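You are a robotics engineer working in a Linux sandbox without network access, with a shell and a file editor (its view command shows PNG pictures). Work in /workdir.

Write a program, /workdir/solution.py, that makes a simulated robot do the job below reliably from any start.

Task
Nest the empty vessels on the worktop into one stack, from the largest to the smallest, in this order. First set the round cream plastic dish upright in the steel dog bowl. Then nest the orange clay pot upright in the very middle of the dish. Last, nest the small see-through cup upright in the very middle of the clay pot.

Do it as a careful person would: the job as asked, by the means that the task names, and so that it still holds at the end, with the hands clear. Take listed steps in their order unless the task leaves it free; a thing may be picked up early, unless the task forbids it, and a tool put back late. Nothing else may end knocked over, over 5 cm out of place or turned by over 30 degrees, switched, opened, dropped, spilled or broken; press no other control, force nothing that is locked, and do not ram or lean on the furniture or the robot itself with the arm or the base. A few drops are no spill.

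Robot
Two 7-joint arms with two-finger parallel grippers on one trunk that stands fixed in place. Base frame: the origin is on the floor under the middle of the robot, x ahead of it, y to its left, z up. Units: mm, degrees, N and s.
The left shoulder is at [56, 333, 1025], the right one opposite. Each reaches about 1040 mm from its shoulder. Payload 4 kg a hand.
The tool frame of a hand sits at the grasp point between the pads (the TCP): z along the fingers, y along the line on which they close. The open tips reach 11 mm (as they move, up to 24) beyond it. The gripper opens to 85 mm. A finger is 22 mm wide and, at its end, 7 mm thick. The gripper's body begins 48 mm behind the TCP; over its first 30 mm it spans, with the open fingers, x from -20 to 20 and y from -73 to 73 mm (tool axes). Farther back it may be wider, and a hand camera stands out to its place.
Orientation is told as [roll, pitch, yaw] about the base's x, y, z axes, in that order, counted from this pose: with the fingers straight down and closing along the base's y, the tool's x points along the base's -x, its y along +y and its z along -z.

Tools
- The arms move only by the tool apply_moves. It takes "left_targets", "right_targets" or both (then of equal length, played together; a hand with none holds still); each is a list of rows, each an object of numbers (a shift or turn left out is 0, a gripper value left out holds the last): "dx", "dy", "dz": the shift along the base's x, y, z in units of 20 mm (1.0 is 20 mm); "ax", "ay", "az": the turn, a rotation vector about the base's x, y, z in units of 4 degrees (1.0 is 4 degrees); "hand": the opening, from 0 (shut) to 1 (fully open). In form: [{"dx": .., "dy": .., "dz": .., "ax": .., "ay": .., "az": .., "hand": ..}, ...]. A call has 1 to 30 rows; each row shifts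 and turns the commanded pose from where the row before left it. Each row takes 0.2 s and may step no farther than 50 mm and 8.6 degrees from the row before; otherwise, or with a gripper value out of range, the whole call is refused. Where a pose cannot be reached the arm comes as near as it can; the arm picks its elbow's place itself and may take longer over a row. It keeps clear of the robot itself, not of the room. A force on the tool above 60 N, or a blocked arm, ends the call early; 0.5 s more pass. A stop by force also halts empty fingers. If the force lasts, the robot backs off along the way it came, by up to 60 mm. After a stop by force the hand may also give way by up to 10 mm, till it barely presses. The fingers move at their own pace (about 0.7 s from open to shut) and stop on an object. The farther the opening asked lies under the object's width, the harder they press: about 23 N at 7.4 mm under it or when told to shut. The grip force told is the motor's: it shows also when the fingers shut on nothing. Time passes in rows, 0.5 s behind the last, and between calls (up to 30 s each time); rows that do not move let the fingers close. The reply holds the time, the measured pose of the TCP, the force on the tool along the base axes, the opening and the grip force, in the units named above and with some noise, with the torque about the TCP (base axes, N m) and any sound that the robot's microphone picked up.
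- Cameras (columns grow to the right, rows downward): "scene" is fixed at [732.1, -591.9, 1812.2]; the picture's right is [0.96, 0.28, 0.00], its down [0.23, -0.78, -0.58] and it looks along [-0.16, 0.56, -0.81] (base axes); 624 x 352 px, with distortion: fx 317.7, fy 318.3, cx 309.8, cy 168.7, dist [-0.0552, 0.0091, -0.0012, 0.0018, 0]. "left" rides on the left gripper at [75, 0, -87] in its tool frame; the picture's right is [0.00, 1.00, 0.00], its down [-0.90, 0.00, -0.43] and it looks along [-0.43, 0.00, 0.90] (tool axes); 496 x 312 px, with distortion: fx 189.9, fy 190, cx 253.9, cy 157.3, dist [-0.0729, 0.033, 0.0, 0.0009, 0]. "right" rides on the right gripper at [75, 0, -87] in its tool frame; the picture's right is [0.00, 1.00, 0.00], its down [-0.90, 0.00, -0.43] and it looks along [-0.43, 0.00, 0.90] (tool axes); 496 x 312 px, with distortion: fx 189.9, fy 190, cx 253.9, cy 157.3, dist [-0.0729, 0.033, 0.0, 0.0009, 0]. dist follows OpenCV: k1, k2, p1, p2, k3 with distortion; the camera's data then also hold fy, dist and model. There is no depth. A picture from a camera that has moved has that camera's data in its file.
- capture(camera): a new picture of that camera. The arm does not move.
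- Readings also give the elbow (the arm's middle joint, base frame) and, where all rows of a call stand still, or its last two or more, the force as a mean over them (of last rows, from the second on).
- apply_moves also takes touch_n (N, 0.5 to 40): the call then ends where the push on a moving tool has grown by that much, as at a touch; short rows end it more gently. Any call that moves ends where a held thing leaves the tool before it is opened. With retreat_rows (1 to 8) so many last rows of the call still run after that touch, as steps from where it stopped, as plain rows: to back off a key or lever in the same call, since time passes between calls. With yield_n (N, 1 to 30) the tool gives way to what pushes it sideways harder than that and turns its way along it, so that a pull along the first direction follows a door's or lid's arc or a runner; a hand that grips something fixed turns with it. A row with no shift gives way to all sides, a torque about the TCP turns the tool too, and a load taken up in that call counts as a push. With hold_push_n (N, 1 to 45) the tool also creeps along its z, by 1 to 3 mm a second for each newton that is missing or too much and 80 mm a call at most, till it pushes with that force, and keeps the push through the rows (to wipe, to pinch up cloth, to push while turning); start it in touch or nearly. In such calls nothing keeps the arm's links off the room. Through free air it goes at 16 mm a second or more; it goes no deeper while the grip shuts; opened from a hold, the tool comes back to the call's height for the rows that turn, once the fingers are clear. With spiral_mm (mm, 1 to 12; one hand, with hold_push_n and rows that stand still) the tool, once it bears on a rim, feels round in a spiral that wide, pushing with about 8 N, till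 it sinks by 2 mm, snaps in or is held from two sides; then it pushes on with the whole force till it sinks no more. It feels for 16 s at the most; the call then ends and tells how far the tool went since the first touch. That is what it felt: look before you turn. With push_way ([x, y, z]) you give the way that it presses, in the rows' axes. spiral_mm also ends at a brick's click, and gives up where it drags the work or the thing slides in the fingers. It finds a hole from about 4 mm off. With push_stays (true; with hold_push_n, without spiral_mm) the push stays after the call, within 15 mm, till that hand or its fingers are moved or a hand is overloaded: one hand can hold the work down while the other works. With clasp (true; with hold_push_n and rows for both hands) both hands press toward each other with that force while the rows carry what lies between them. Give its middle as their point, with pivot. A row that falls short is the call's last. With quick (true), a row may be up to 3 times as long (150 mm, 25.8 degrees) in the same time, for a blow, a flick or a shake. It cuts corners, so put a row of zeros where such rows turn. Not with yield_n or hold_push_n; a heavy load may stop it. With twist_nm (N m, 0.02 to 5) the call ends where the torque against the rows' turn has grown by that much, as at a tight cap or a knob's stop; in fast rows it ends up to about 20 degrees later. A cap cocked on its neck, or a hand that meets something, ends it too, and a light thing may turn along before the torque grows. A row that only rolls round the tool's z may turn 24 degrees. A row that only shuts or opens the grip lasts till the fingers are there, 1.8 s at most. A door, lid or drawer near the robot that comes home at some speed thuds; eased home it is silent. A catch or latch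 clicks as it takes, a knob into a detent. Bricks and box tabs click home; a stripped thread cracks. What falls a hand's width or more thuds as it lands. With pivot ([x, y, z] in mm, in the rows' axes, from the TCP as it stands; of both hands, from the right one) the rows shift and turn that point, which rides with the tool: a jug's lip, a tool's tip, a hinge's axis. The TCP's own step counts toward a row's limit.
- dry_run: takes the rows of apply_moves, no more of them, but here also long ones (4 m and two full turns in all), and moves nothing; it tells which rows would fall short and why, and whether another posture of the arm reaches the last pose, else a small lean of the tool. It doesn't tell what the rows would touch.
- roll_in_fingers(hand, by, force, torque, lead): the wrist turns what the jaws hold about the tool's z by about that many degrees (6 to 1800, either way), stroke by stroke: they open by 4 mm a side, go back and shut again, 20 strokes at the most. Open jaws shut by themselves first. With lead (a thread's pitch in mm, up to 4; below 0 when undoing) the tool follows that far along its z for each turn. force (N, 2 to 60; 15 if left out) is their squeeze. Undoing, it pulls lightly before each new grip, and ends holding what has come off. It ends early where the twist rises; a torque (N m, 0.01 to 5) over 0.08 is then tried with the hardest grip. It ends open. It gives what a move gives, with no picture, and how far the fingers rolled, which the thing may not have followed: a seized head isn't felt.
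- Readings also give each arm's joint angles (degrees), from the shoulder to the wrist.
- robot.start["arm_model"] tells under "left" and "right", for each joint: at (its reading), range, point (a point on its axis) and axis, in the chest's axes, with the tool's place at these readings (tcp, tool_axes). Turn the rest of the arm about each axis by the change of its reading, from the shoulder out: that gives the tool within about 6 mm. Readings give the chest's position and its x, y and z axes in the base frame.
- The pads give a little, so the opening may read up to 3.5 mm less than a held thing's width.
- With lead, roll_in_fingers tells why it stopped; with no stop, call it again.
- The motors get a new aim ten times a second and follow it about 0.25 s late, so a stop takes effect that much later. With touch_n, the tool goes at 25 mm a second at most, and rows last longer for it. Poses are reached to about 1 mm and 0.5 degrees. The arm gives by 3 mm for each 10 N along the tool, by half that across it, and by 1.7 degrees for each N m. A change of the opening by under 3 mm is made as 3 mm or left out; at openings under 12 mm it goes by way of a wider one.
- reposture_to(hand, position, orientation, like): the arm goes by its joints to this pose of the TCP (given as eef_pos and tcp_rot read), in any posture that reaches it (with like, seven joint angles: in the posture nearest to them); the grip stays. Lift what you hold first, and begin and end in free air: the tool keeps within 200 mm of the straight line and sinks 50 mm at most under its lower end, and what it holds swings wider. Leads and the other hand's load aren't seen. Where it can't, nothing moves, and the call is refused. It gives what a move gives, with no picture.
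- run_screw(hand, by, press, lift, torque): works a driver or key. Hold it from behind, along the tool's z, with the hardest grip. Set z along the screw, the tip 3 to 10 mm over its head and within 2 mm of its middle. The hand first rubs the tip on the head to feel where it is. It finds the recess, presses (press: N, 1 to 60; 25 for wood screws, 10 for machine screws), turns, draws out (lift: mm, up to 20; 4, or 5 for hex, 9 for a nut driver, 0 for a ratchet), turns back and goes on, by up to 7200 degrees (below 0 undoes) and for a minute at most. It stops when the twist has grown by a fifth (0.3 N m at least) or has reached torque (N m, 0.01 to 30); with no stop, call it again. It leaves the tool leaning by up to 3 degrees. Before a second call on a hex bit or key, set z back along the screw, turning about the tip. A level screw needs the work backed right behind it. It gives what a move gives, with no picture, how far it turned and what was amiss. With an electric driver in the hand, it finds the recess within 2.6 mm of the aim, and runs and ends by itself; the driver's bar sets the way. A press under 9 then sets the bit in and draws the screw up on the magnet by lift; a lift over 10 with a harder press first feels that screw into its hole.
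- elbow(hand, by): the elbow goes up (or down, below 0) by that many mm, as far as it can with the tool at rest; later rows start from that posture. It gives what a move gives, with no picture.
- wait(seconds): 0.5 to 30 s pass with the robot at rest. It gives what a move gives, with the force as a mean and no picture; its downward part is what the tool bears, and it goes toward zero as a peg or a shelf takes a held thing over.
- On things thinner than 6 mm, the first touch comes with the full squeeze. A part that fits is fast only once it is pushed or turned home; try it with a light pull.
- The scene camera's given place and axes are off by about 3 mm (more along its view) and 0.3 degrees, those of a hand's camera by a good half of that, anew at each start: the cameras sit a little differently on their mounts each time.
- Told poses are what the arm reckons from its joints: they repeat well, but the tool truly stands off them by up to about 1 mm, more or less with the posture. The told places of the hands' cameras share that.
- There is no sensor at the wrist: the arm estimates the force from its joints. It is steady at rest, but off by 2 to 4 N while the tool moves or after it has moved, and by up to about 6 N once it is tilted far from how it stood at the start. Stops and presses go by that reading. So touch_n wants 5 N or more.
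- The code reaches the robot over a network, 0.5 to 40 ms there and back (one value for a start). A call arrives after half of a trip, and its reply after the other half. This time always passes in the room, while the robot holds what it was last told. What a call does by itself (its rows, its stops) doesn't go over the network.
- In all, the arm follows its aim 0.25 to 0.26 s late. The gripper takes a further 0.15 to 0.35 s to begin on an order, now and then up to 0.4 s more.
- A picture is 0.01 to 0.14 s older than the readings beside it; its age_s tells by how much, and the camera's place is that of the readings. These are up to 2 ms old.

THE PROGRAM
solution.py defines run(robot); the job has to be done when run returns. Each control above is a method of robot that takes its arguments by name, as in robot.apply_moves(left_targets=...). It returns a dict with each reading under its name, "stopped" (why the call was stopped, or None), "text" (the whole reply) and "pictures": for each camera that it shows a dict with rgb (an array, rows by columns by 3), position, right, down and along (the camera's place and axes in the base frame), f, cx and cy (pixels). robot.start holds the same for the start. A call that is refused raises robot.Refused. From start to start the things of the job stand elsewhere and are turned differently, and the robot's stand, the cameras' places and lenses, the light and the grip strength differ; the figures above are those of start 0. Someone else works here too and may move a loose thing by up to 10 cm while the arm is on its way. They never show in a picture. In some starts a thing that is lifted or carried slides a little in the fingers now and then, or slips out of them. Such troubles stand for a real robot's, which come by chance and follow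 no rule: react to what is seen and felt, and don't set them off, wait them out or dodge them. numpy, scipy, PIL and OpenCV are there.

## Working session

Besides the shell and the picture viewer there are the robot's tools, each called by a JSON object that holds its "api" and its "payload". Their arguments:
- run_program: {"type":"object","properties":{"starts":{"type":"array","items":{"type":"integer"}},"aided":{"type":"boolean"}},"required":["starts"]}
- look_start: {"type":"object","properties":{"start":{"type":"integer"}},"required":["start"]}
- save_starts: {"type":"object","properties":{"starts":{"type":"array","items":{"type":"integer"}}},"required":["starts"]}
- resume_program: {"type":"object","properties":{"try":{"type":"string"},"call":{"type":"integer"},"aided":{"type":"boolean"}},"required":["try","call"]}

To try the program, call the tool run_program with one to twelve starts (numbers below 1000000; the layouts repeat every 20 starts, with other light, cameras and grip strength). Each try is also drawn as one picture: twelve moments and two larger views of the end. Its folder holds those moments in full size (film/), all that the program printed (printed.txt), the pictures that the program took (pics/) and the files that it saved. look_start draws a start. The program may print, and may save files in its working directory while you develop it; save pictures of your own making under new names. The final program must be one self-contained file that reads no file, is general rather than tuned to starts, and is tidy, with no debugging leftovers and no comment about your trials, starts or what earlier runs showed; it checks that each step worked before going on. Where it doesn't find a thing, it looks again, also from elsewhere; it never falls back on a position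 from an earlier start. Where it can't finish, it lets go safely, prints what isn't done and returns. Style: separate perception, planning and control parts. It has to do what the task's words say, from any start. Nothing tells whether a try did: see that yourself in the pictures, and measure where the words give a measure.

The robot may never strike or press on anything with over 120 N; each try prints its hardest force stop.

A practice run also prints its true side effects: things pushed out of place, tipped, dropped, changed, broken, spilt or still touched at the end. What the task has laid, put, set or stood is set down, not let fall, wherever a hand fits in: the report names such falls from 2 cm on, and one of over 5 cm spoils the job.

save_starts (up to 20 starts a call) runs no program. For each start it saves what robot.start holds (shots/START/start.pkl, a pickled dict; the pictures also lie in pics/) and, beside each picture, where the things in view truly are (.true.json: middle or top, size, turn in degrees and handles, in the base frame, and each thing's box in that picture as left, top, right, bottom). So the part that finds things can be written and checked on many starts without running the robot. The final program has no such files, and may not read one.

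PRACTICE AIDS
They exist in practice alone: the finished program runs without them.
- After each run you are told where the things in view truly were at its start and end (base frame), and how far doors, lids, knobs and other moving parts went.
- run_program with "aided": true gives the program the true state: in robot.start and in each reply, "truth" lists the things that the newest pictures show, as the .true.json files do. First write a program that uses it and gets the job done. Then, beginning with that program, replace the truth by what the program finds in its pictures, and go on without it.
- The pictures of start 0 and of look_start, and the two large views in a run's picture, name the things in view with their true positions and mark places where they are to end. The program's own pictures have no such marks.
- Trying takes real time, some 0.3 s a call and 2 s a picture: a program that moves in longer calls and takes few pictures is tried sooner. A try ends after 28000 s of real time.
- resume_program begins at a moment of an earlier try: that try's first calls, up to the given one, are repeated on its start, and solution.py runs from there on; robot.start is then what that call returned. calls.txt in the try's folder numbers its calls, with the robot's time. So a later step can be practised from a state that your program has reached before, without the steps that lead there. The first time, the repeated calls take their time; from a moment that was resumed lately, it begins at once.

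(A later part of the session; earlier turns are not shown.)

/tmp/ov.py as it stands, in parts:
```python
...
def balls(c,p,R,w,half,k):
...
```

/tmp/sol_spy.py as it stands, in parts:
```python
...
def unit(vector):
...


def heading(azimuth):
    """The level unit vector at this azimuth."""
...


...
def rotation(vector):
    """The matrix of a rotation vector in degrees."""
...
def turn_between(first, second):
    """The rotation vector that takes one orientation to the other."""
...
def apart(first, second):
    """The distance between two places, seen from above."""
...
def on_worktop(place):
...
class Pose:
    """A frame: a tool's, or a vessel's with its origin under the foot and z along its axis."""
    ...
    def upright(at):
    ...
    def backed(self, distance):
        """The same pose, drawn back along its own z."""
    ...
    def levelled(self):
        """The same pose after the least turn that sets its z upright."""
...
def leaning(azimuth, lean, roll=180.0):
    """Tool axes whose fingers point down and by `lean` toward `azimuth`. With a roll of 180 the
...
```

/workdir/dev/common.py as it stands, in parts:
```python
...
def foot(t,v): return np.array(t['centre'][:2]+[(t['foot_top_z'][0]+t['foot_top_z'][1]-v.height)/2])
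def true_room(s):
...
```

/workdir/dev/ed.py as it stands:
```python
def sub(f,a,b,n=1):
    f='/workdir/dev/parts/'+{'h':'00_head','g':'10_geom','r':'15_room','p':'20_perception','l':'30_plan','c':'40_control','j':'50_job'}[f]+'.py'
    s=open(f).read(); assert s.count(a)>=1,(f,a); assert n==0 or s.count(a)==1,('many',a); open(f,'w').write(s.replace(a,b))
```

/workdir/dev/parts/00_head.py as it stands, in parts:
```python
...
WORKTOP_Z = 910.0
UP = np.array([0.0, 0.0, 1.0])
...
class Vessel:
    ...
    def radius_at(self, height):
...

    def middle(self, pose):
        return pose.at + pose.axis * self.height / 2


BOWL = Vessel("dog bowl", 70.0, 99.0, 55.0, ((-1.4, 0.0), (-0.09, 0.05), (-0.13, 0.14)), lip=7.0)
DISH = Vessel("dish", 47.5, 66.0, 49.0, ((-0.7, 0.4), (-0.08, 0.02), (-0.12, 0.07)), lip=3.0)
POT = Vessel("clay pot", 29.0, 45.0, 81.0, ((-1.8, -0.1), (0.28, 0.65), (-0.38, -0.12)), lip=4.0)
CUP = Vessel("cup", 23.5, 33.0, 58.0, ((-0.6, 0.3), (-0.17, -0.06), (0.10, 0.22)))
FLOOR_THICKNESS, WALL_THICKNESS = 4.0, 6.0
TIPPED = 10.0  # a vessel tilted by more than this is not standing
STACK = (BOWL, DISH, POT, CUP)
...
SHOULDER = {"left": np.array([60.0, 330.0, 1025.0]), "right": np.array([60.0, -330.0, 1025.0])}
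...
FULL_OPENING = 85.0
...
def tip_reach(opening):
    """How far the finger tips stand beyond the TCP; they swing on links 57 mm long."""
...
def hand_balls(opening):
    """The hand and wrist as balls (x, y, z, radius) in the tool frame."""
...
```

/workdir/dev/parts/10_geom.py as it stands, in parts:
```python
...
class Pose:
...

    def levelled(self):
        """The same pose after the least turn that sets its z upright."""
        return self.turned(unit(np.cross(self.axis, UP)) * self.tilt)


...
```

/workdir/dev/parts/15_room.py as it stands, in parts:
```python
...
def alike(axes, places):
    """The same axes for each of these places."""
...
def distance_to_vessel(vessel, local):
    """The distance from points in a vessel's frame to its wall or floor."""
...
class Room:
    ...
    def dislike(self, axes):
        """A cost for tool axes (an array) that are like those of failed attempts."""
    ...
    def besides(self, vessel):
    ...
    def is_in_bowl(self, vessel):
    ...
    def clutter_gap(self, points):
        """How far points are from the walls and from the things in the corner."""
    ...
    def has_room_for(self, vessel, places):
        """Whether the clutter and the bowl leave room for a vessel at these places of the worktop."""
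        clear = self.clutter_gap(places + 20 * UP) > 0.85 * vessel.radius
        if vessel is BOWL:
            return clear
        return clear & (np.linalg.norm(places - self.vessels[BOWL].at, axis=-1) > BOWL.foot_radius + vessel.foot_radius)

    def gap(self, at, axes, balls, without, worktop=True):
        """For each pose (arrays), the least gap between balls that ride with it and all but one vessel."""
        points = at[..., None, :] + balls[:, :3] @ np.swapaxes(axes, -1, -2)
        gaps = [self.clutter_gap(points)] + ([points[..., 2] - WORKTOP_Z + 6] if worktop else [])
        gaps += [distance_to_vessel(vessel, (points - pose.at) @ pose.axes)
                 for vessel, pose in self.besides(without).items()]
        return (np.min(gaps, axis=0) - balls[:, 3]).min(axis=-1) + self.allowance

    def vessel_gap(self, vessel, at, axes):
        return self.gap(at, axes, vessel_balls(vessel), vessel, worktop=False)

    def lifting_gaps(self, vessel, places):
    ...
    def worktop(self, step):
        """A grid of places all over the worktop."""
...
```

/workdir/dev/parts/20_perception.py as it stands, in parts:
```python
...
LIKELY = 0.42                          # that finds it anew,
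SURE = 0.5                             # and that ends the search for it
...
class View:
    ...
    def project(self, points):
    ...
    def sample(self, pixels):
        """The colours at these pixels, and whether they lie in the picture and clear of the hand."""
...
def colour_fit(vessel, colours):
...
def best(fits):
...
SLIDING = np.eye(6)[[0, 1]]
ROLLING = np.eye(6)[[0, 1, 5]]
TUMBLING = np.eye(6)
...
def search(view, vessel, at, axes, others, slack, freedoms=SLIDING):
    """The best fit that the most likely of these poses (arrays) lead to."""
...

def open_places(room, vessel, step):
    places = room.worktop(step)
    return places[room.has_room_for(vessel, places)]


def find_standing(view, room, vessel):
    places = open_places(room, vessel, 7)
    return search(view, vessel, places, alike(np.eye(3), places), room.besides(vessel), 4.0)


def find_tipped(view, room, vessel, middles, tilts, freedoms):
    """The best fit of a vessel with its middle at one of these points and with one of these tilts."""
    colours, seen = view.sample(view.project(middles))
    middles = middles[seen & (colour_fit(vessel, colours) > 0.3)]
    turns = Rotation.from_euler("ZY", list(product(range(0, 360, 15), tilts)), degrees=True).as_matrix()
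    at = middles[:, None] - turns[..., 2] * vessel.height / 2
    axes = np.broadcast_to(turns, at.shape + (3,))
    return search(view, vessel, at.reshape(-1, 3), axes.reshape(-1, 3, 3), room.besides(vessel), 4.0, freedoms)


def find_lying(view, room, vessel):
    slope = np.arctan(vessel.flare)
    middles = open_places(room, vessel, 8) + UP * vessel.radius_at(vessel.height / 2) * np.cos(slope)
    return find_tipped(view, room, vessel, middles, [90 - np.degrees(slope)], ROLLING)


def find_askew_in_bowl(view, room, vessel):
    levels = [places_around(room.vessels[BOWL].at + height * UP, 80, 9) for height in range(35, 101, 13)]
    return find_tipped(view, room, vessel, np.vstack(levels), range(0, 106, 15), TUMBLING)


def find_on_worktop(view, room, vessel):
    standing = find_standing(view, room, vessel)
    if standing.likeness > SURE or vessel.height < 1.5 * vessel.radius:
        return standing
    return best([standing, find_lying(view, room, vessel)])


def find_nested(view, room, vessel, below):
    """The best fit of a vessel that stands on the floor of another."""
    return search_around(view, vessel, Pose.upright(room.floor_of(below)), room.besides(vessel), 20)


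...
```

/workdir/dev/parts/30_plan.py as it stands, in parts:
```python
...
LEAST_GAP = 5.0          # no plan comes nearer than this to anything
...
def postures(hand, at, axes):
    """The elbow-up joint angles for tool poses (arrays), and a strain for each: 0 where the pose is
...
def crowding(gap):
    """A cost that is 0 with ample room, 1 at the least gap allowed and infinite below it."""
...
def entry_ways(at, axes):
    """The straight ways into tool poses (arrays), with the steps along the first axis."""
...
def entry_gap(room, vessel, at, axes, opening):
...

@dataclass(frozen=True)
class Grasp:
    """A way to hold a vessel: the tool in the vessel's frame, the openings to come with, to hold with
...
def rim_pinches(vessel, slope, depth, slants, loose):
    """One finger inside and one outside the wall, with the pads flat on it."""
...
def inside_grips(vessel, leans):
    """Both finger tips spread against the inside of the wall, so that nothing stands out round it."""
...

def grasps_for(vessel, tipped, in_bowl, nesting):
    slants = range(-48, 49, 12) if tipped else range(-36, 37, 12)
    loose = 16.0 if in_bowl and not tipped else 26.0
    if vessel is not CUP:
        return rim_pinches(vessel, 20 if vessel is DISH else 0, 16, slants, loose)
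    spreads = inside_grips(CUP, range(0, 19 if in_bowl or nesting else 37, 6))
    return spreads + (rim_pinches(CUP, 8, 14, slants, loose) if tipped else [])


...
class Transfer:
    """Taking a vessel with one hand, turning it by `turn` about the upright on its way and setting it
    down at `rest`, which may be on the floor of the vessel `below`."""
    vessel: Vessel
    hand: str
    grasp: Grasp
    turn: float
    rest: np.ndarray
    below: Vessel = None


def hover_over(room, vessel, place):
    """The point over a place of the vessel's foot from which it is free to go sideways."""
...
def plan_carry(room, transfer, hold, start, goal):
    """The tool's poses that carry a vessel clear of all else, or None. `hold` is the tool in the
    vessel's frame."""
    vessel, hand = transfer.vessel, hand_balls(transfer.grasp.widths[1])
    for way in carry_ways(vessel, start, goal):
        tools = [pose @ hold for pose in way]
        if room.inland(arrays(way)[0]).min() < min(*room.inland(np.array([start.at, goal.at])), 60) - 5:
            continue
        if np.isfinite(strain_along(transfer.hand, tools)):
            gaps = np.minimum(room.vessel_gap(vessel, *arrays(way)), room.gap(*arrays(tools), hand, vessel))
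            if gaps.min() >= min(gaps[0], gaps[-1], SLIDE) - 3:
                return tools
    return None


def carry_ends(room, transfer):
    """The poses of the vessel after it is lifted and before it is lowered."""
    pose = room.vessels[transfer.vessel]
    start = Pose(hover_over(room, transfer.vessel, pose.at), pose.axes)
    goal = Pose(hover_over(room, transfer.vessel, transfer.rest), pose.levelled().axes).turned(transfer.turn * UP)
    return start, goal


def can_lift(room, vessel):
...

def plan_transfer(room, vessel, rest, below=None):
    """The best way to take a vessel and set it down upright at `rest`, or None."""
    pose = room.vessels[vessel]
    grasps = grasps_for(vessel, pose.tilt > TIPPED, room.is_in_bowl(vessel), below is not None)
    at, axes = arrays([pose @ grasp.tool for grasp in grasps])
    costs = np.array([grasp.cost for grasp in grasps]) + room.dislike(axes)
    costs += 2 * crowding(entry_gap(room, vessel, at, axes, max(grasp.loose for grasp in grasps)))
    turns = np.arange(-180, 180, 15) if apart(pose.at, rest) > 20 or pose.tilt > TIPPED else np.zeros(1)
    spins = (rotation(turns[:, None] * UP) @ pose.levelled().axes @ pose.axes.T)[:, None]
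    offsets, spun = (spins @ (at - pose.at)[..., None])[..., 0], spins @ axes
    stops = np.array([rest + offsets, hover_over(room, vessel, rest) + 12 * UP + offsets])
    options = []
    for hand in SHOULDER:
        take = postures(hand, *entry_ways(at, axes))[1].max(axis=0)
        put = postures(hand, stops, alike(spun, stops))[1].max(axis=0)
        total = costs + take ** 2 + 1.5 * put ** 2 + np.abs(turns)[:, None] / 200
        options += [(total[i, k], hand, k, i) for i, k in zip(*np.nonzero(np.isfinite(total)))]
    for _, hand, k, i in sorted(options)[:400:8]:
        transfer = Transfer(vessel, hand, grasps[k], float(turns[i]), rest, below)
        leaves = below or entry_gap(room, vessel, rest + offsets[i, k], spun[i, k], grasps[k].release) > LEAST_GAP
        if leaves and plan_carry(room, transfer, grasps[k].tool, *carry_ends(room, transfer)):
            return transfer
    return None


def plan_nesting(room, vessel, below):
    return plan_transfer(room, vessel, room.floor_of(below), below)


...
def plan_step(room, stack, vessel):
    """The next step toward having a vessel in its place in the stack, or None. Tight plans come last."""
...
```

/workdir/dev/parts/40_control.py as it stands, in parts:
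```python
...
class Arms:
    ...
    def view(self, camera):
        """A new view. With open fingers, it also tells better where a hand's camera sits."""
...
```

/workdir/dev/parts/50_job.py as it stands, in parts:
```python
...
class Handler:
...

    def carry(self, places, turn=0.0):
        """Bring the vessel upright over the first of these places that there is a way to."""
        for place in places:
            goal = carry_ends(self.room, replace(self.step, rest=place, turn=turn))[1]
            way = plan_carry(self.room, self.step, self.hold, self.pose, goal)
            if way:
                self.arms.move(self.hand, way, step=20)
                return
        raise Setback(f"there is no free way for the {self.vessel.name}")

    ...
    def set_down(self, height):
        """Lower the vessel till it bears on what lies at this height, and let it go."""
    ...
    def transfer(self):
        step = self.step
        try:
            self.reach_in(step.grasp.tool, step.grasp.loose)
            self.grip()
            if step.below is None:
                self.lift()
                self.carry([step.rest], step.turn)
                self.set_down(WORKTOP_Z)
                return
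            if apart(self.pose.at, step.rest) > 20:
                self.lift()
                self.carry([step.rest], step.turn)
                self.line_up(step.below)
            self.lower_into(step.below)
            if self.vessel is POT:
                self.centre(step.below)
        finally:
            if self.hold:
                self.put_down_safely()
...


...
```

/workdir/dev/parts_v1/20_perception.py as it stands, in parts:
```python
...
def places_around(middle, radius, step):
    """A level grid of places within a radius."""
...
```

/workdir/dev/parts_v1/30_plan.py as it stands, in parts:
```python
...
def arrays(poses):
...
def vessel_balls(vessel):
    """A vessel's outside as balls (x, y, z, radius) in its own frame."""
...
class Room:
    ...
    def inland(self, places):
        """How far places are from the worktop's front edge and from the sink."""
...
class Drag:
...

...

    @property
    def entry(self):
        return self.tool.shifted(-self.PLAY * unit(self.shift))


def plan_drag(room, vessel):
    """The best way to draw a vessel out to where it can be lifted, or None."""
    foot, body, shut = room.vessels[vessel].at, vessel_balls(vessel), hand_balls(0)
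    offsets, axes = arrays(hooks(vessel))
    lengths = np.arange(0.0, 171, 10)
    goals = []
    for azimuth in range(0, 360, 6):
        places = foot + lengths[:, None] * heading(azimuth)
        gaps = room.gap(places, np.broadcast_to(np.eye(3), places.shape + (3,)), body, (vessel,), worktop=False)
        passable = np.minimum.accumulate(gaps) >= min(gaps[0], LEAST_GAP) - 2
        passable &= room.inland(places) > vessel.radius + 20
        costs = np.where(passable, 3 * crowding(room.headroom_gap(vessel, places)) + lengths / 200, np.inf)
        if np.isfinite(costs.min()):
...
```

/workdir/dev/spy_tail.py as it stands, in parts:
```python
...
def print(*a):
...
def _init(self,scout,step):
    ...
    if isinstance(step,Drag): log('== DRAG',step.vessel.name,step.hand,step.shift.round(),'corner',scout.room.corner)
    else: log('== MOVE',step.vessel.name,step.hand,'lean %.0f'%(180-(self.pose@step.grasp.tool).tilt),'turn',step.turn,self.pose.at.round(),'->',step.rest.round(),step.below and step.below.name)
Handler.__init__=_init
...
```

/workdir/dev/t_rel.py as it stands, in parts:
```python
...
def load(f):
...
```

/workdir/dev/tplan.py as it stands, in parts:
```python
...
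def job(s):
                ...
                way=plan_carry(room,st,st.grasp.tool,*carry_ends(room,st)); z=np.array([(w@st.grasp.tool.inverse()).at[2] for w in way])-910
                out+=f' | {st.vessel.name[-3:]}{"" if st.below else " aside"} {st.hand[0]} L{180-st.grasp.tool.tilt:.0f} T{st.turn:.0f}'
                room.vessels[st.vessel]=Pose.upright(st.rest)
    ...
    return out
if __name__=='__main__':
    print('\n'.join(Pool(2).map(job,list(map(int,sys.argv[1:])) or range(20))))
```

View /tmp/a.png

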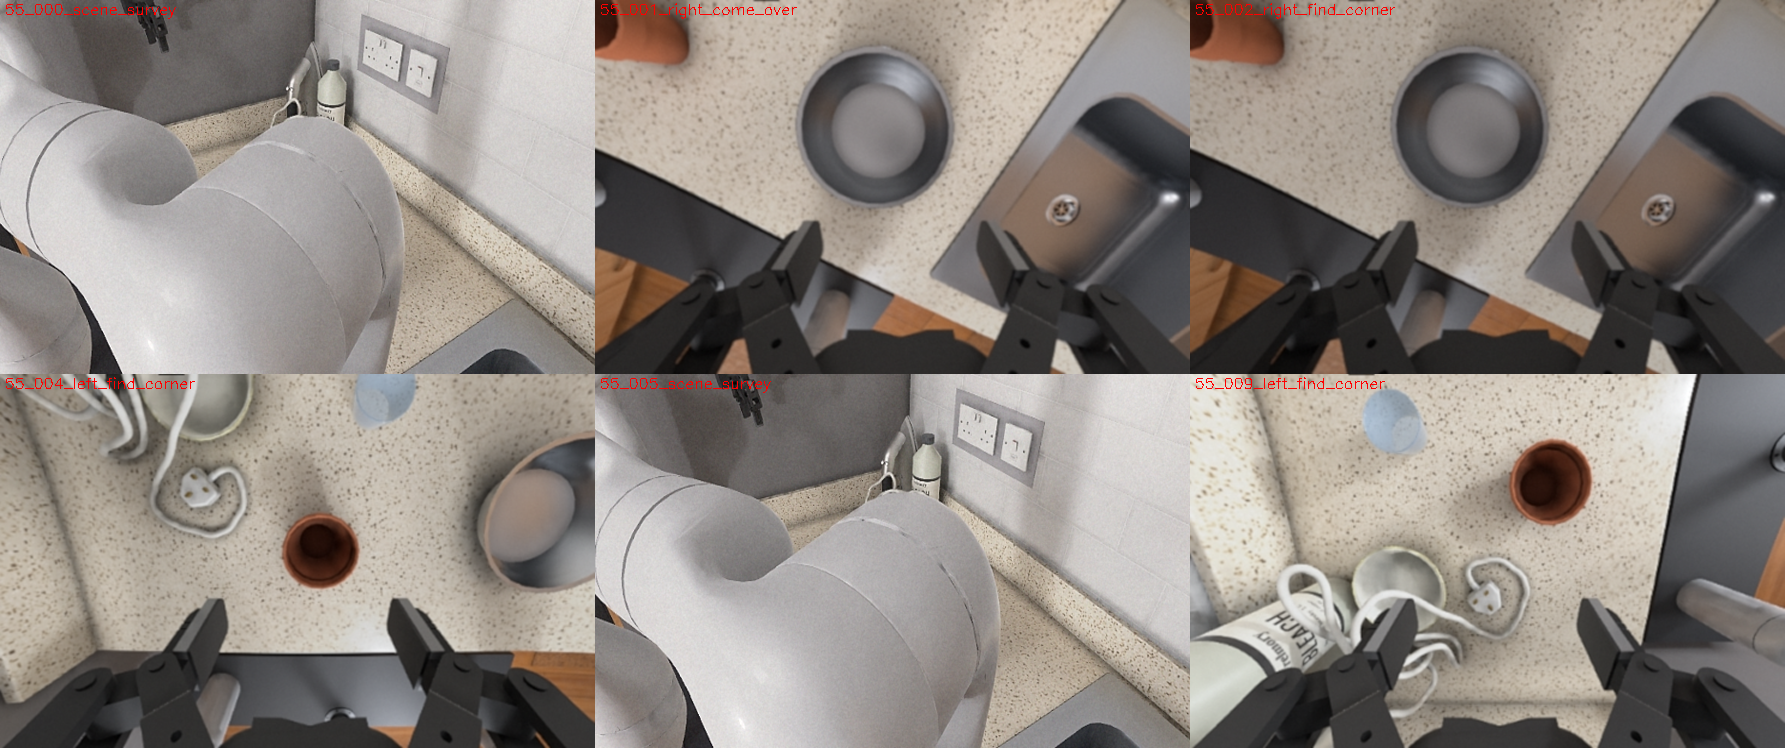

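```bash
cd /workdir/dev; cat common.py; python3 - <<'EOF'
import glob,pickle,numpy as np,json
seen={}
for f in sorted(glob.glob('../runs/*_start*/snap_000_scene*'))+sorted(glob.glob('../shots/*/start.pkl')):
    s=pickle.load(open(f,'rb')); p=s['pic'] if 'pic' in s else s['pictures']['scene']
    n=int(f.split('start')[-1].split('/')[0]) if 'runs' in f else int(f.split('/')[-2])
    seen[n]=(np.round(p['position']).astype(int).tolist(),np.round(p['along'],2).tolist(),round(p['f']))
for n in sorted(seen,key=lambda n:(n%20,n)): print(n,*seen[n])
EOF
```

```text
import json,glob,pickle,time,os
D=os.path.dirname(os.path.abspath(__file__))
src=''.join(open(f).read() for f in sorted(glob.glob(D+'/parts/*.py')))
exec(compile(src,'solution','exec'))
NAMES={BOWL:'dog bowl',DISH:'soaking dish',POT:'clay pot',CUP:'dosing cup'}
def start_truth(s):
    th={}
    for c in ['left','right','scene']:
        for t in json.load(open(f'{D}/../shots/{s}/pics/000_{c}.true.json'))['things']: th[t['name']]=t
    return th
def foot(t,v): return np.array(t['centre'][:2]+[(t['foot_top_z'][0]+t['foot_top_z'][1]-v.height)/2])
def true_room(s):
    th=start_truth(s); room=Room(on_worktop(th['soaking dish']['centre']))
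    for v in STACK: room.vessels[v]=Pose.upright(on_worktop(th[NAMES[v]]['centre']))
    return room
0 [732, -592, 1812] [-0.16, 0.56, -0.81] 318
40 [596, -668, 1765] [-0.03, 0.65, -0.76] 338
1 [572, -734, 1658] [-0.18, 0.71, -0.68] 366
41 [634, -657, 1728] [-0.22, 0.62, -0.75] 364
2 [782, -695, 1609] [-0.31, 0.72, -0.62] 369
42 [858, -705, 1548] [-0.39, 0.74, -0.55] 379
3 [803, -613, 1575] [-0.33, 0.74, -0.59] 378
43 [432, -978, 1721] [0.07, 0.85, -0.53] 466
4 [270, -665, 1664] [0.28, 0.7, -0.65] 365
44 [682, -569, 1781] [-0.23, 0.53, -0.81] 337
5 [583, -866, 1556] [-0.0, 0.83, -0.56] 368
45 [662, -1143, 1775] [-0.07, 0.82, -0.57] 466
6 [570, -635, 1722] [-0.1, 0.65, -0.75] 338
46 [230, -486, 1774] [0.46, 0.45, -0.77] 348
7 [275, -540, 1713] [0.44, 0.57, -0.7] 390
47 [791, -731, 1544] [-0.25, 0.77, -0.59] 368
8 [739, -474, 1792] [-0.26, 0.48, -0.84] 389
48 [342, -664, 1624] [0.14, 0.76, -0.64] 376
9 [335, -733, 1527] [0.2, 0.83, -0.52] 412
29 [719, -594, 1704] [-0.25, 0.61, -0.75] 376
49 [716, -495, 1789] [-0.23, 0.5, -0.84] 368
10 [406, -492, 1846] [0.24, 0.54, -0.81] 389
30 [306, -464, 1839] [0.34, 0.51, -0.79] 402
50 [530, -532, 1829] [0.06, 0.57, -0.82] 354
11 [446, -560, 1652] [0.09, 0.74, -0.67] 369
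31 [644, -637, 1569] [-0.13, 0.79, -0.6] 384
51 [777, -554, 1655] [-0.25, 0.68, -0.69] 389
12 [232, -728, 1641] [0.2, 0.74, -0.64] 363
32 [730, -582, 1777] [-0.3, 0.52, -0.8] 378
52 [484, -772, 1635] [-0.1, 0.75, -0.66] 355
13 [381, -740, 1713] [0.12, 0.71, -0.69] 354
33 [834, -529, 1844] [-0.29, 0.47, -0.83] 316
53 [715, -802, 1625] [-0.21, 0.74, -0.63] 338
14 [604, -566, 1743] [-0.18, 0.61, -0.77] 412
34 [821, -894, 1843] [-0.29, 0.71, -0.64] 466
54 [768, -525, 1724] [-0.33, 0.58, -0.75] 425
15 [327, -764, 1538] [0.21, 0.82, -0.53] 407
35 [585, -848, 2013] [-0.08, 0.63, -0.77] 466
55 [160, -677, 1576] [0.41, 0.72, -0.56] 407
16 [779, -883, 1933] [-0.22, 0.66, -0.72] 466
36 [820, -487, 1774] [-0.3, 0.5, -0.82] 345
56 [708, -751, 1538] [-0.24, 0.78, -0.57] 373
17 [476, -690, 1756] [0.06, 0.7, -0.71] 389
37 [633, -896, 2037] [-0.03, 0.67, -0.74] 466
57 [635, -815, 2108] [-0.09, 0.59, -0.8] 466
18 [474, -702, 1704] [-0.1, 0.69, -0.72] 341
38 [553, -636, 1766] [-0.16, 0.61, -0.78] 342
58 [602, -641, 1751] [-0.21, 0.61, -0.77] 350
19 [599, -845, 1643] [-0.14, 0.76, -0.63] 364
39 [578, -804, 1709] [-0.13, 0.72, -0.69] 355
59 [764, -605, 1846] [-0.22, 0.52, -0.83] 335
```

```bash
cd /workdir/dev; cp -r parts parts_v2; cat > e1.py <<'EOF'
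from ed import sub
# shapes / geometry
sub('h','''    def middle(self, pose):
        return pose.at + pose.axis * self.height / 2
''','''    @property
    def lying_tilt(self):
        return 90 - np.degrees(np.arctan(self.flare))

    @property
    def is_slim(self):
        """Whether it can lie on its side, and fits between the fingers."""
        return self.height > 1.5 * self.radius

    def middle(self, pose):
        return pose.at + pose.axis * self.height / 2

    def overhang(self, tilt):
        """How far its lowest point is under the middle of its foot."""
        down, up = np.sin(np.radians(tilt)), np.cos(np.radians(tilt))
        return max(self.foot_radius * down, self.radius * down - self.height * up)
''')
sub('h','TIPPED = 10.0  # a vessel tilted by more than this is not standing','TIPPED, UPSIDE_DOWN = 10.0, 135.0  # the tilts beyond which a vessel counts as such')
sub('g','''    def levelled(self):
        """The same pose after the least turn that sets its z upright."""
        return self.turned(unit(np.cross(self.axis, UP)) * self.tilt)
''','''    def tilted_to(self, tilt):
        """The same pose after the least turn that gives its z this tilt."""
        return self.turned(unit(np.cross(self.axis, UP)) * (self.tilt - tilt))
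''')
# planning
sub('l','''def grasps_for(vessel, tipped, in_bowl, nesting):
    slants = range(-48, 49, 12) if tipped else range(-36, 37, 12)
    loose = 16.0 if in_bowl and not tipped else 26.0
    if vessel is not CUP:
        return rim_pinches(vessel, 20 if vessel is DISH else 0, 16, slants, loose)
    spreads = inside_grips(CUP, range(0, 19 if in_bowl or nesting else 37, 6))
    return spreads + (rim_pinches(CUP, 8, 14, slants, loose) if tipped else [])
''','''def outside_grips(vessel, leans):
    """Both fingers round the body of a slim vessel, from its side."""
    grasps, height = [], 32.0
    width = 2 * vessel.radius_at(height + 8)
    for azimuth, lean, roll in product(range(0, 360, 12), leans, (0, 180)):
        tool = Pose(UP * height, leaning(azimuth, lean, roll)).backed(tip_reach(width) - 8)
        grasps.append(Grasp(tool, FULL_OPENING, 0.0, FULL_OPENING, (width - 16, width + 8), 0.0))
    return grasps


def grasps_for(vessel, tilt, in_bowl, nesting):
    tipped = tilt > TIPPED
    slants = range(-48, 49, 12) if tipped else range(-36, 37, 12)
    loose = 16.0 if in_bowl and not tipped else 26.0
    grasps = []
    if vessel.is_slim and tipped:
        grasps += outside_grips(vessel, range(72 if vessel is POT else 48, 133, 12))
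    if tilt > UPSIDE_DOWN:
        return grasps
    if vessel is CUP:
        return grasps + inside_grips(CUP, range(0, 19 if in_bowl or nesting else 37, 6))
    return grasps + rim_pinches(vessel, 20 if vessel is DISH else 0, 16, slants, loose)
''')
sub('l','''    """Taking a vessel with one hand, turning it by `turn` about the upright on its way and setting it
    down at `rest`, which may be on the floor of the vessel `below`."""
    vessel: Vessel
    hand: str
    grasp: Grasp
    turn: float
    rest: np.ndarray
    below: Vessel = None
''','''    """Taking a vessel with one hand, giving it a `turn` (a rotation vector) on its way and setting it
    down with a `tilt` at `rest`, which may be on the floor of the vessel `below`."""
    vessel: Vessel
    hand: str
    grasp: Grasp
    turn: np.ndarray
    tilt: float
    rest: np.ndarray
    below: Vessel = None
''')
sub('l','''    goal = Pose(hover_over(room, transfer.vessel, transfer.rest), pose.levelled().axes).turned(transfer.turn * UP)
    return start, goal
''','''    goal = Pose(hover_over(room, transfer.vessel, transfer.rest), pose.axes)
    return start, goal.turned(transfer.turn).tilted_to(transfer.tilt)
''')
s=open('parts/30_plan.py').read()
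a=s.index('def plan_transfer('); b=s.index('def plan_nesting(')
s=s[:a]+'''def turns_to(pose, tilt, yaws):
    """Rotations that give a pose this tilt and then one of these yaws, and the yaw of each."""
    toward = [pose.turned(20 * heading(way)) for way in range(0, 360, 45)] if pose.tilt > UPSIDE_DOWN else [pose]
    tilting = np.array([start.tilted_to(tilt).axes @ pose.axes.T for start in toward])
    return (rotation(yaws[:, None] * UP)[:, None] @ tilting).reshape(-1, 3, 3), np.repeat(yaws, len(tilting))


def plan_transfer(room, vessel, place, below=None):
    """The best way to take a vessel and stand it at a place, or None. One that is upside down can
    only be laid on its side."""
    pose = room.vessels[vessel]
    grasps = grasps_for(vessel, pose.tilt, room.is_in_bowl(vessel), below is not None)
    if not grasps:
        return None
    tilt = vessel.lying_tilt if pose.tilt > UPSIDE_DOWN else 0.0
    rest = place + vessel.overhang(tilt) * UP
    at, axes = arrays([pose @ grasp.tool for grasp in grasps])
    costs = np.array([grasp.cost for grasp in grasps]) + room.dislike(axes)
    for opening in {grasp.loose for grasp in grasps}:
        these = np.array([grasp.loose == opening for grasp in grasps])
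        costs[these] += 2 * crowding(entry_gap(room, vessel, at[these], axes[these], opening))
    stays = apart(pose.at, rest) < 20 and pose.tilt < TIPPED
    turns, yaws = turns_to(pose, tilt, np.zeros(1) if stays else np.arange(-180, 180, 15))
    offsets, turned = (turns[:, None] @ (at - pose.at)[..., None])[..., 0], turns[:, None] @ axes
    costs = costs + crowding(worktop_gap(rest + offsets, turned, hand_balls(0))) + np.abs(yaws)[:, None] / 200
    stops = np.array([rest + offsets, hover_over(room, vessel, rest) + 12 * UP + offsets])
    options = []
    for hand in SHOULDER:
        take = postures(hand, *entry_ways(at, axes))[1].max(axis=0)
        put = postures(hand, stops, alike(turned, stops))[1].max(axis=0)
        total = costs + take ** 2 + 1.5 * put ** 2
        options += [(total[i, k], hand, k, i) for i, k in zip(*np.nonzero(np.isfinite(total)))]
    for _, hand, k, i in sorted(options)[:400:1 + min(len(options) // 50, 7)]:
        transfer = Transfer(vessel, hand, grasps[k], turn_between(np.eye(3), turns[i]), tilt, rest, below)
        leaves = below or entry_gap(room, vessel, rest + offsets[i, k], turned[i, k], grasps[k].release) > LEAST_GAP
        if leaves and plan_carry(room, transfer, grasps[k].tool, *carry_ends(room, transfer)):
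            return transfer
    return None


'''+s[b:]
open('parts/30_plan.py','w').write(s)
sub('r','''@dataclass
class Room:''','''def worktop_gap(at, axes, balls):
    """For each pose (arrays), the gap between the worktop and balls that ride with it. The worktop's
    height is known well, so it counts for a little more."""
    return (axes[..., 2, :] @ balls[:, :3].T - balls[:, 3]).min(axis=-1) + at[..., 2] - WORKTOP_Z + 6


@dataclass
class Room:''')
sub('r','''    def gap(self, at, axes, balls, without, worktop=True):
        """For each pose (arrays), the least gap between balls that ride with it and all but one vessel."""
        points = at[..., None, :] + balls[:, :3] @ np.swapaxes(axes, -1, -2)
        gaps = [self.clutter_gap(points)] + ([points[..., 2] - WORKTOP_Z + 6] if worktop else [])
        gaps += [distance_to_vessel(vessel, (points - pose.at) @ pose.axes)
                 for vessel, pose in self.besides(without).items()]
        return (np.min(gaps, axis=0) - balls[:, 3]).min(axis=-1) + self.allowance

    def vessel_gap(self, vessel, at, axes):
        return self.gap(at, axes, vessel_balls(vessel), vessel, worktop=False)
''','''    def gap_to_things(self, at, axes, balls, without):
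        """For each pose (arrays), the least gap from balls that ride with it to the clutter and to all
        vessels but one."""
        points = at[..., None, :] + balls[:, :3] @ np.swapaxes(axes, -1, -2)
        gaps = [distance_to_vessel(vessel, (points - pose.at) @ pose.axes)
                for vessel, pose in self.besides(without).items()]
        return (np.min([self.clutter_gap(points), *gaps], axis=0) - balls[:, 3]).min(axis=-1) + self.allowance

    def gap(self, at, axes, balls, without):
        return np.minimum(self.gap_to_things(at, axes, balls, without), worktop_gap(at, axes, balls))

    def vessel_gap(self, vessel, at, axes):
        return self.gap_to_things(at, axes, vessel_balls(vessel), vessel)
''')
sub('l','''            gaps = np.minimum(room.vessel_gap(vessel, *arrays(way)), room.gap(*arrays(tools), hand, vessel))
''','''            gaps = np.minimum(room.gap(*arrays(way), body, vessel), room.gap(*arrays(tools), hand, vessel))
''')
sub('l','''    vessel, hand = transfer.vessel, hand_balls(transfer.grasp.widths[1])
''','''    vessel = transfer.vessel
    body, hand = vessel_balls(vessel), hand_balls(transfer.grasp.widths[1])
''')
# job
sub('j','''    def carry(self, places, turn=0.0):
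        """Bring the vessel upright over the first of these places that there is a way to."""
        for place in places:
            goal = carry_ends(self.room, replace(self.step, rest=place, turn=turn))[1]
''','''    def carry(self, places, turn=(0.0, 0.0, 0.0)):
        """Bring the vessel over the first of these places that there is a way to."""
        for place in places:
            goal = carry_ends(self.room, replace(self.step, rest=place, turn=turn))[1]
''')
sub('j','''                self.carry([step.rest], step.turn)
                self.set_down(WORKTOP_Z)
''','''                self.carry([step.rest], step.turn)
                self.set_down(step.rest[2])
''')
EOF
python3 e1.py
sed -i "s/'turn',step.turn,/'turn',np.round(step.turn),'open',step.grasp.loose,/" spy_tail.py; sed -i 's/T{st.turn:.0f}/T{st.turn[2]:.0f}/' tplan.py
cat > tright.py <<'EOF'
from common import *
import sys
from multiprocessing import Pool
def job(a):
    s,v,kind=a; v=STACK[v]; rng=np.random.default_rng(s); room=true_room(s); B=room.vessels[BOWL].at
    k=STACK.index(v); stack=list(STACK[:k])
    for i,u in enumerate(stack): room.vessels[u]=Pose.upright(B+4*i*UP)
    tilt=180 if kind=='down' else v.lying_tilt
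    ax=Rotation.from_euler('ZY',[rng.uniform(0,360),tilt],degrees=True).as_matrix()
    for _ in range(999):
        if kind=='dish': at=B+8*UP-ax[:,2]*[1,1,0]*(v.height/2+3); at=at+v.overhang(tilt)*UP; break
        at=B+heading(rng.uniform(0,360))*rng.uniform(110,260)+v.overhang(tilt)*UP
        if room.inland(at)>70 and room.vessel_gap(v,at,ax)>0 and apart(v.middle(Pose(at,ax)),B)>105: break
    room.vessels[v]=Pose(at,ax); out=''; t0=time.time()
    for _ in range(4):
        st=plan_step(room,stack,v)
        if st is None: out+=' NONE'; break
        if st.below: out+=' ok'; break
        g=carry_ends(room,st)[1]
        out+=f' {st.vessel.name[-3:]}{st.hand[0]}{st.grasp.loose:.0f}:{180-(room.vessels[st.vessel]@st.grasp.tool).tilt:.0f}>{180-(g@st.grasp.tool).tilt:.0f}'
        room.vessels[st.vessel]=Pose(st.rest,g.axes)
    return f'[{s}{out} {time.time()-t0:.0f}s]'
if __name__=='__main__':
    for a in sys.argv[1:]:
        v,kind=a.split(':'); print(a,*Pool(2).map(job,[(s,int(v),kind) for s in range(20)]))
EOF
time python3 tright.py 2:lie 3:lie
```

```text
2:lie [0 potr26:49>36 ok 1s] [1 potl26:79>0 ok 1s] [2 potr85:13>72 ok 1s] [3 potl26:48>48 ok 1s] [4 potr85:24>72 ok 1s] [5 potr85:35>72 ok 1s] [6 potl26:79>0 ok 1s] [7 potl26:67>36 ok 1s] [8 potr26:75>24 ok 1s] [9 potr85:7>72 ok 1s] [10 potr85:35>72 ok 1s] [11 potl26:56>48 ok 1s] [12 potl26:79>0 ok 1s] [13 potr85:35>72 ok 1s] [14 potr26:48>48 ok 1s] [15 potr26:77>12 ok 1s] [16 potl26:70>12 ok 1s] [17 potr26:65>48 ok 1s] [18 potr26:79>0 ok 1s] [19 potr26:79>0 ok 1s]
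3:lie [0 cupr85:34>48 ok 3s] [1 NONE 0s] [2 cupr85:24>60 ok 0s] [3 cupl85:24>60 ok 0s] [4 cupr85:25>72 ok 0s] [5 cupr85:31>60 ok 0s] [6 cupl85:33>48 ok 0s] [7 cupr85:33>48 ok 0s] [8 cupr13:59>24 ok 0s] [9 cupr85:24>60 ok 0s] [10 NONE 7s] [11 cupl85:31>60 ok 0s] [12 cupr13:69>18 ok 0s] [13 cupr85:36>72 ok 0s] [14 cupr85:34>48 ok 0s] [15 cupr85:34>48 ok 0s] [16 cupl85:34>48 ok 0s] [17 NONE 9s] [18 cupr85:33>48 ok 0s] [19 cupr13:54>30 ok 1s]
real	0m21.084s
user	0m35.699s
sys	0m2.063s
```

```bash
cd /workdir/dev; python3 - <<'EOF'
from ed import sub
sub('l',"(width - 16, width + 8), 0.0))","(width - 16, width + 8), -1.0))")
s=open('tright.py').read()
s=s.replace("out+=' NONE'; break","out+=f' NONE lift{can_lift(room,v)} d{apart(v.middle(room.vessels[v]),B):.0f} clut{room.clutter_gap(v.middle(room.vessels[v])):.0f}'; break")
open('tright.py','w').write(s)
EOF
time python3 tright.py 2:lie 3:lie 2:dish 2:down 3:down
```

```text
2:lie [0 potr26:49>36 ok 1s] [1 potl26:79>0 ok 1s] [2 potr85:13>72 ok 1s] [3 potl85:13>72 ok 1s] [4 potr85:24>72 ok 1s] [5 potr85:35>72 ok 1s] [6 potl85:13>72 ok 1s] [7 potl85:13>72 ok 1s] [8 potr26:75>24 ok 1s] [9 potr85:7>72 ok 1s] [10 potr85:35>72 ok 1s] [11 potl85:35>72 ok 1s] [12 potl26:84>12 ok 1s] [13 potr85:35>72 ok 1s] [14 potr85:13>72 ok 1s] [15 potr26:72>12 ok 1s] [16 potl26:70>12 ok 1s] [17 potr26:65>48 ok 1s] [18 potr85:13>72 ok 1s] [19 potr26:79>0 ok 1s]
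3:lie [0 cupr85:34>48 ok 3s] [1 NONE liftFalse d131 clut85 0s] [2 cupr85:24>60 ok 0s] [3 cupl85:24>60 ok 0s] [4 cupr85:25>72 ok 0s] [5 cupr85:31>60 ok 0s] [6 cupl85:33>48 ok 0s] [7 cupr85:33>48 ok 0s] [8 cupr13:59>24 ok 0s] [9 cupr85:24>60 ok 0s] [10 NONE liftTrue d236 clut85 7s] [11 cupl85:31>60 ok 0s] [12 cupr13:69>18 ok 0s] [13 cupr85:36>72 ok 0s] [14 cupr85:34>48 ok 0s] [15 cupr85:34>48 ok 0s] [16 cupl85:34>48 ok 0s] [17 NONE liftTrue d184 clut85 10s] [18 cupr85:33>48 ok 0s] [19 cupr13:54>30 ok 1s]
2:dish [0 potr26:49>36 ok 1s] [1 potl26:54>36 ok 1s] [2 potr26:54>36 ok 1s] [3 potl26:60>36 ok 1s] [4 potr85:7>72 ok 7s] [5 potr26:54>36 ok 1s] [6 potl26:48>48 ok 1s] [7 potr26:49>36 ok 1s] [8 potr26:62>24 ok 1s] [9 potr26:54>36 ok 1s] [10 potr85:7>72 ok 7s] [11 potl26:48>48 ok 1s] [12 potr26:62>24 ok 1s] [13 potr26:48>48 ok 1s] [14 potr26:62>24 ok 1s] [15 potr26:49>36 ok 1s] [16 potl26:54>36 ok 1s] [17 potr26:48>48 ok 1s] [18 potr26:49>36 ok 1s] [19 potr26:49>36 ok 1s]
2:down [0 potr85:60>50 potr85:40>72 ok 1s] [1 potr85:60>41 potr26:62>24 ok 1s] [2 potr85:48>54 potr85:10>72 ok 1s] [3 potl85:48>54 potl85:14>72 ok 1s] [4 potr85:60>41 potr85:16>72 ok 1s] [5 potl85:60>51 potl85:20>72 ok 1s] [6 potl85:60>50 potl85:8>72 ok 1s] [7 potl85:48>59 potr26:46>48 ok 1s] [8 potr85:48>56 potr85:9>72 ok 1s] [9 potl85:48>53 potl85:10>72 ok 1s] [10 potl85:60>43 potl85:36>72 ok 1s] [11 potl85:48>54 potl85:17>72 ok 1s] [12 potr85:48>56 potr85:9>72 ok 1s] [13 potr85:72>42 potr85:19>72 ok 1s] [14 potr85:48>54 potr85:10>72 ok 1s] [15 potr85:48>54 potr26:78>24 ok 1s] [16 potl85:48>53 potl85:7>72 ok 1s] [17 potl85:48>59 potr85:18>72 ok 2s] [18 potr85:48>53 potr85:11>72 ok 1s] [19 potr85:48>60 NONE liftTrue d196 clut63 14s]
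3:down [0 cupr85:60>40 NONE liftTrue d198 clut85 18s] [1 cupr85:48>55 cupr85:32>60 ok 7s] [2 cupr85:48>54 cupr85:27>60 ok 1s] [3 cupl85:48>51 cupl85:33>48 ok 1s] [4 cupr85:48>51 cupr85:24>60 ok 1s] [5 cupl85:60>48 cupl85:34>60 ok 1s] [6 cupl85:60>42 cupl85:33>48 ok 1s] [7 cupl85:60>42 cupl85:28>72 ok 1s] [8 cupr85:72>28 cupr13:60>30 ok 1s] [9 cupl85:48>51 cupl85:33>48 ok 1s] [10 cupr85:60>48 cupl85:21>60 ok 1s] [11 NONE liftTrue d132 clut85 17s] [12 cupr85:48>53 cupr85:33>48 ok 7s] [13 cupr85:60>43 cupr85:35>60 ok 1s] [14 cupr85:48>52 cupr85:33>48 ok 1s] [15 cupr85:48>57 cupr85:22>72 ok 1s] [16 cupl85:60>39 cupr85:39>48 ok 1s] [17 cupl85:48>51 NONE liftTrue d173 clut85 9s] [18 cupr85:48>52 cupr85:33>48 ok 1s] [19 cupl85:72>42 cupr85:11>72 ok 6s]
real	1m42.370s
user	2m50.948s
sys	0m8.551s
```

```bash
cd /workdir/dev; cat > e2.py <<'EOF'
from ed import sub
sub('l',"range(72 if vessel is POT else 48, 133, 12)","range(72 if vessel is POT else 24, 133, 12)")
s=open('parts/20_perception.py').read()
a=s.index('def open_places('); b=s.index('def find_nested(')
s=s[:a]+'''def open_places(room, vessel, step):
    places = room.worktop(step)
    return places[room.has_room_for(vessel, places)]


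def find_standing(view, room, vessel):
    places = open_places(room, vessel, 7)
    return search(view, vessel, places, alike(np.eye(3), places), room.besides(vessel), 4.0)


def find_tipped(view, room, vessel, middles, tilts, freedoms):
    """The best fit of a vessel with its middle at one of these points and with one of these tilts. With
    so many poses to choose from, a likeness counts for less."""
    colours, seen = view.sample(view.project(middles))
    middles = middles[seen & (colour_fit(vessel, colours) > 0.3)]
    angles = [(way, tilt) for tilt in tilts for way in range(0, 360, 15 if tilt % 180 else 360)]
    turns = Rotation.from_euler("ZY", angles, degrees=True).as_matrix()
    at = middles[:, None] - turns[..., 2] * vessel.height / 2
    axes = np.broadcast_to(turns, at.shape + (3,))
    fit = search(view, vessel, at.reshape(-1, 3), axes.reshape(-1, 3, 3), room.besides(vessel), 4.0, freedoms)
    return replace(fit, likeness=fit.likeness - (SURE - LIKELY))


def find_fallen(view, room, vessel, places):
    """The best fit of a slim vessel that lies or stands upside down at one of these places."""
    fits = []
    for tilt, freedoms in ((vessel.lying_tilt, ROLLING), (180, SLIDING)):
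        height = vessel.overhang(tilt) + vessel.height / 2 * np.cos(np.radians(tilt))
        fits.append(find_tipped(view, room, vessel, places + height * UP, [tilt], freedoms))
    return best(fits)


def find_on_worktop(view, room, vessel):
    fits = [find_standing(view, room, vessel)]
    if fits[0].likeness < SURE and vessel.is_slim:
        fits.append(find_fallen(view, room, vessel, open_places(room, vessel, 8)))
    return best(fit for fit in fits if fit.pose and room.has_room_for(vessel, on_worktop(vessel.middle(fit.pose))))


def find_astray_in_bowl(view, room, vessel):
    """The best fit of a vessel that has fallen into the bowl: on the floor of the stack, or wedged."""
    middle = room.vessels[BOWL].at
    fits = [find_fallen(view, room, vessel, places_around(middle + 2 * FLOOR_THICKNESS * UP, 50, 6))]
    wedged = np.vstack([places_around(middle + height * UP, 80, 9) for height in range(35, 101, 13)])
    fit = find_tipped(view, room, vessel, wedged, range(0, 106, 15), TUMBLING)
    return best(fits * vessel.is_slim + [replace(fit, likeness=fit.likeness - 0.04)])


'''+s[b:]
open('parts/20_perception.py','w').write(s)
sub('r','''        """Whether the clutter and the bowl leave room for a vessel at these places of the worktop."""
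        clear = self.clutter_gap(places + 20 * UP) > 0.85 * vessel.radius
''','''        """Whether the edges, the clutter and the bowl leave room for a vessel at these places of the worktop."""
        clear = (self.clutter_gap(places + 20 * UP) > 0.85 * vessel.radius) & (self.inland(places) > 15)
''')
EOF
python3 e2.py; python3 - <<'EOF'
from common import *
for s in range(20):
    r=true_room(s); print(s,[int(r.inland(p.at)) for p in r.vessels.values()],end='; ')
EOF
ls ../runs/017_start55/film | head -20
```

```text
0 [89, 397, 103, 221]; 1 [117, 397, 55, 212]; 2 [99, 397, 108, 302]; 3 [113, 397, 69, 375]; 4 [117, 397, 260, 382]; 5 [103, 397, 218, 272]; 6 [116, 397, 281, 232]; 7 [187, 397, 296, 373]; 8 [135, 397, 241, 374]; 9 [121, 397, 176, 193]; 10 [131, 397, 275, 267]; 11 [99, 397, 98, 310]; 12 [116, 397, 269, 369]; 13 [111, 397, 66, 288]; 14 [75, 397, 52, 229]; 15 [191, 397, 202, 379]; 16 [200, 397, 50, 290]; 17 [201, 397, 111, 173]; 18 [103, 397, 141, 293]; 19 [89, 397, 50, 365]; 00_0s.png
01_32s.png
02_80s.png
03_123s.png
04_205s.png
05_331s.png
06_509s.png
07_645s.png
08_771s.png
09_849s.png
10_967s.png
11_1065s.png
```

```bash
cd /workdir/runs; python3 - <<'EOF'
from PIL import Image
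import glob
fs=['017_start55/film/00_0s.png','017_start55/film/01_32s.png','017_start57/film/00_0s.png','017_start57/film/11_643s.png']
fs=[f for f in fs if glob.glob(f)]
ims=[Image.open(f).convert('RGB') for f in fs]; print([i.size for i in ims])
w,h=ims[0].size; M=Image.new('RGB',(2*w,2*h))
for k,i in enumerate(ims): M.paste(i,(k%2*w,k//2*h))
M.thumbnail((1500,1500)); M.save('/tmp/a.png')
EOF
```

```text
[(640, 400), (640, 400), (640, 400), (640, 400)]
```

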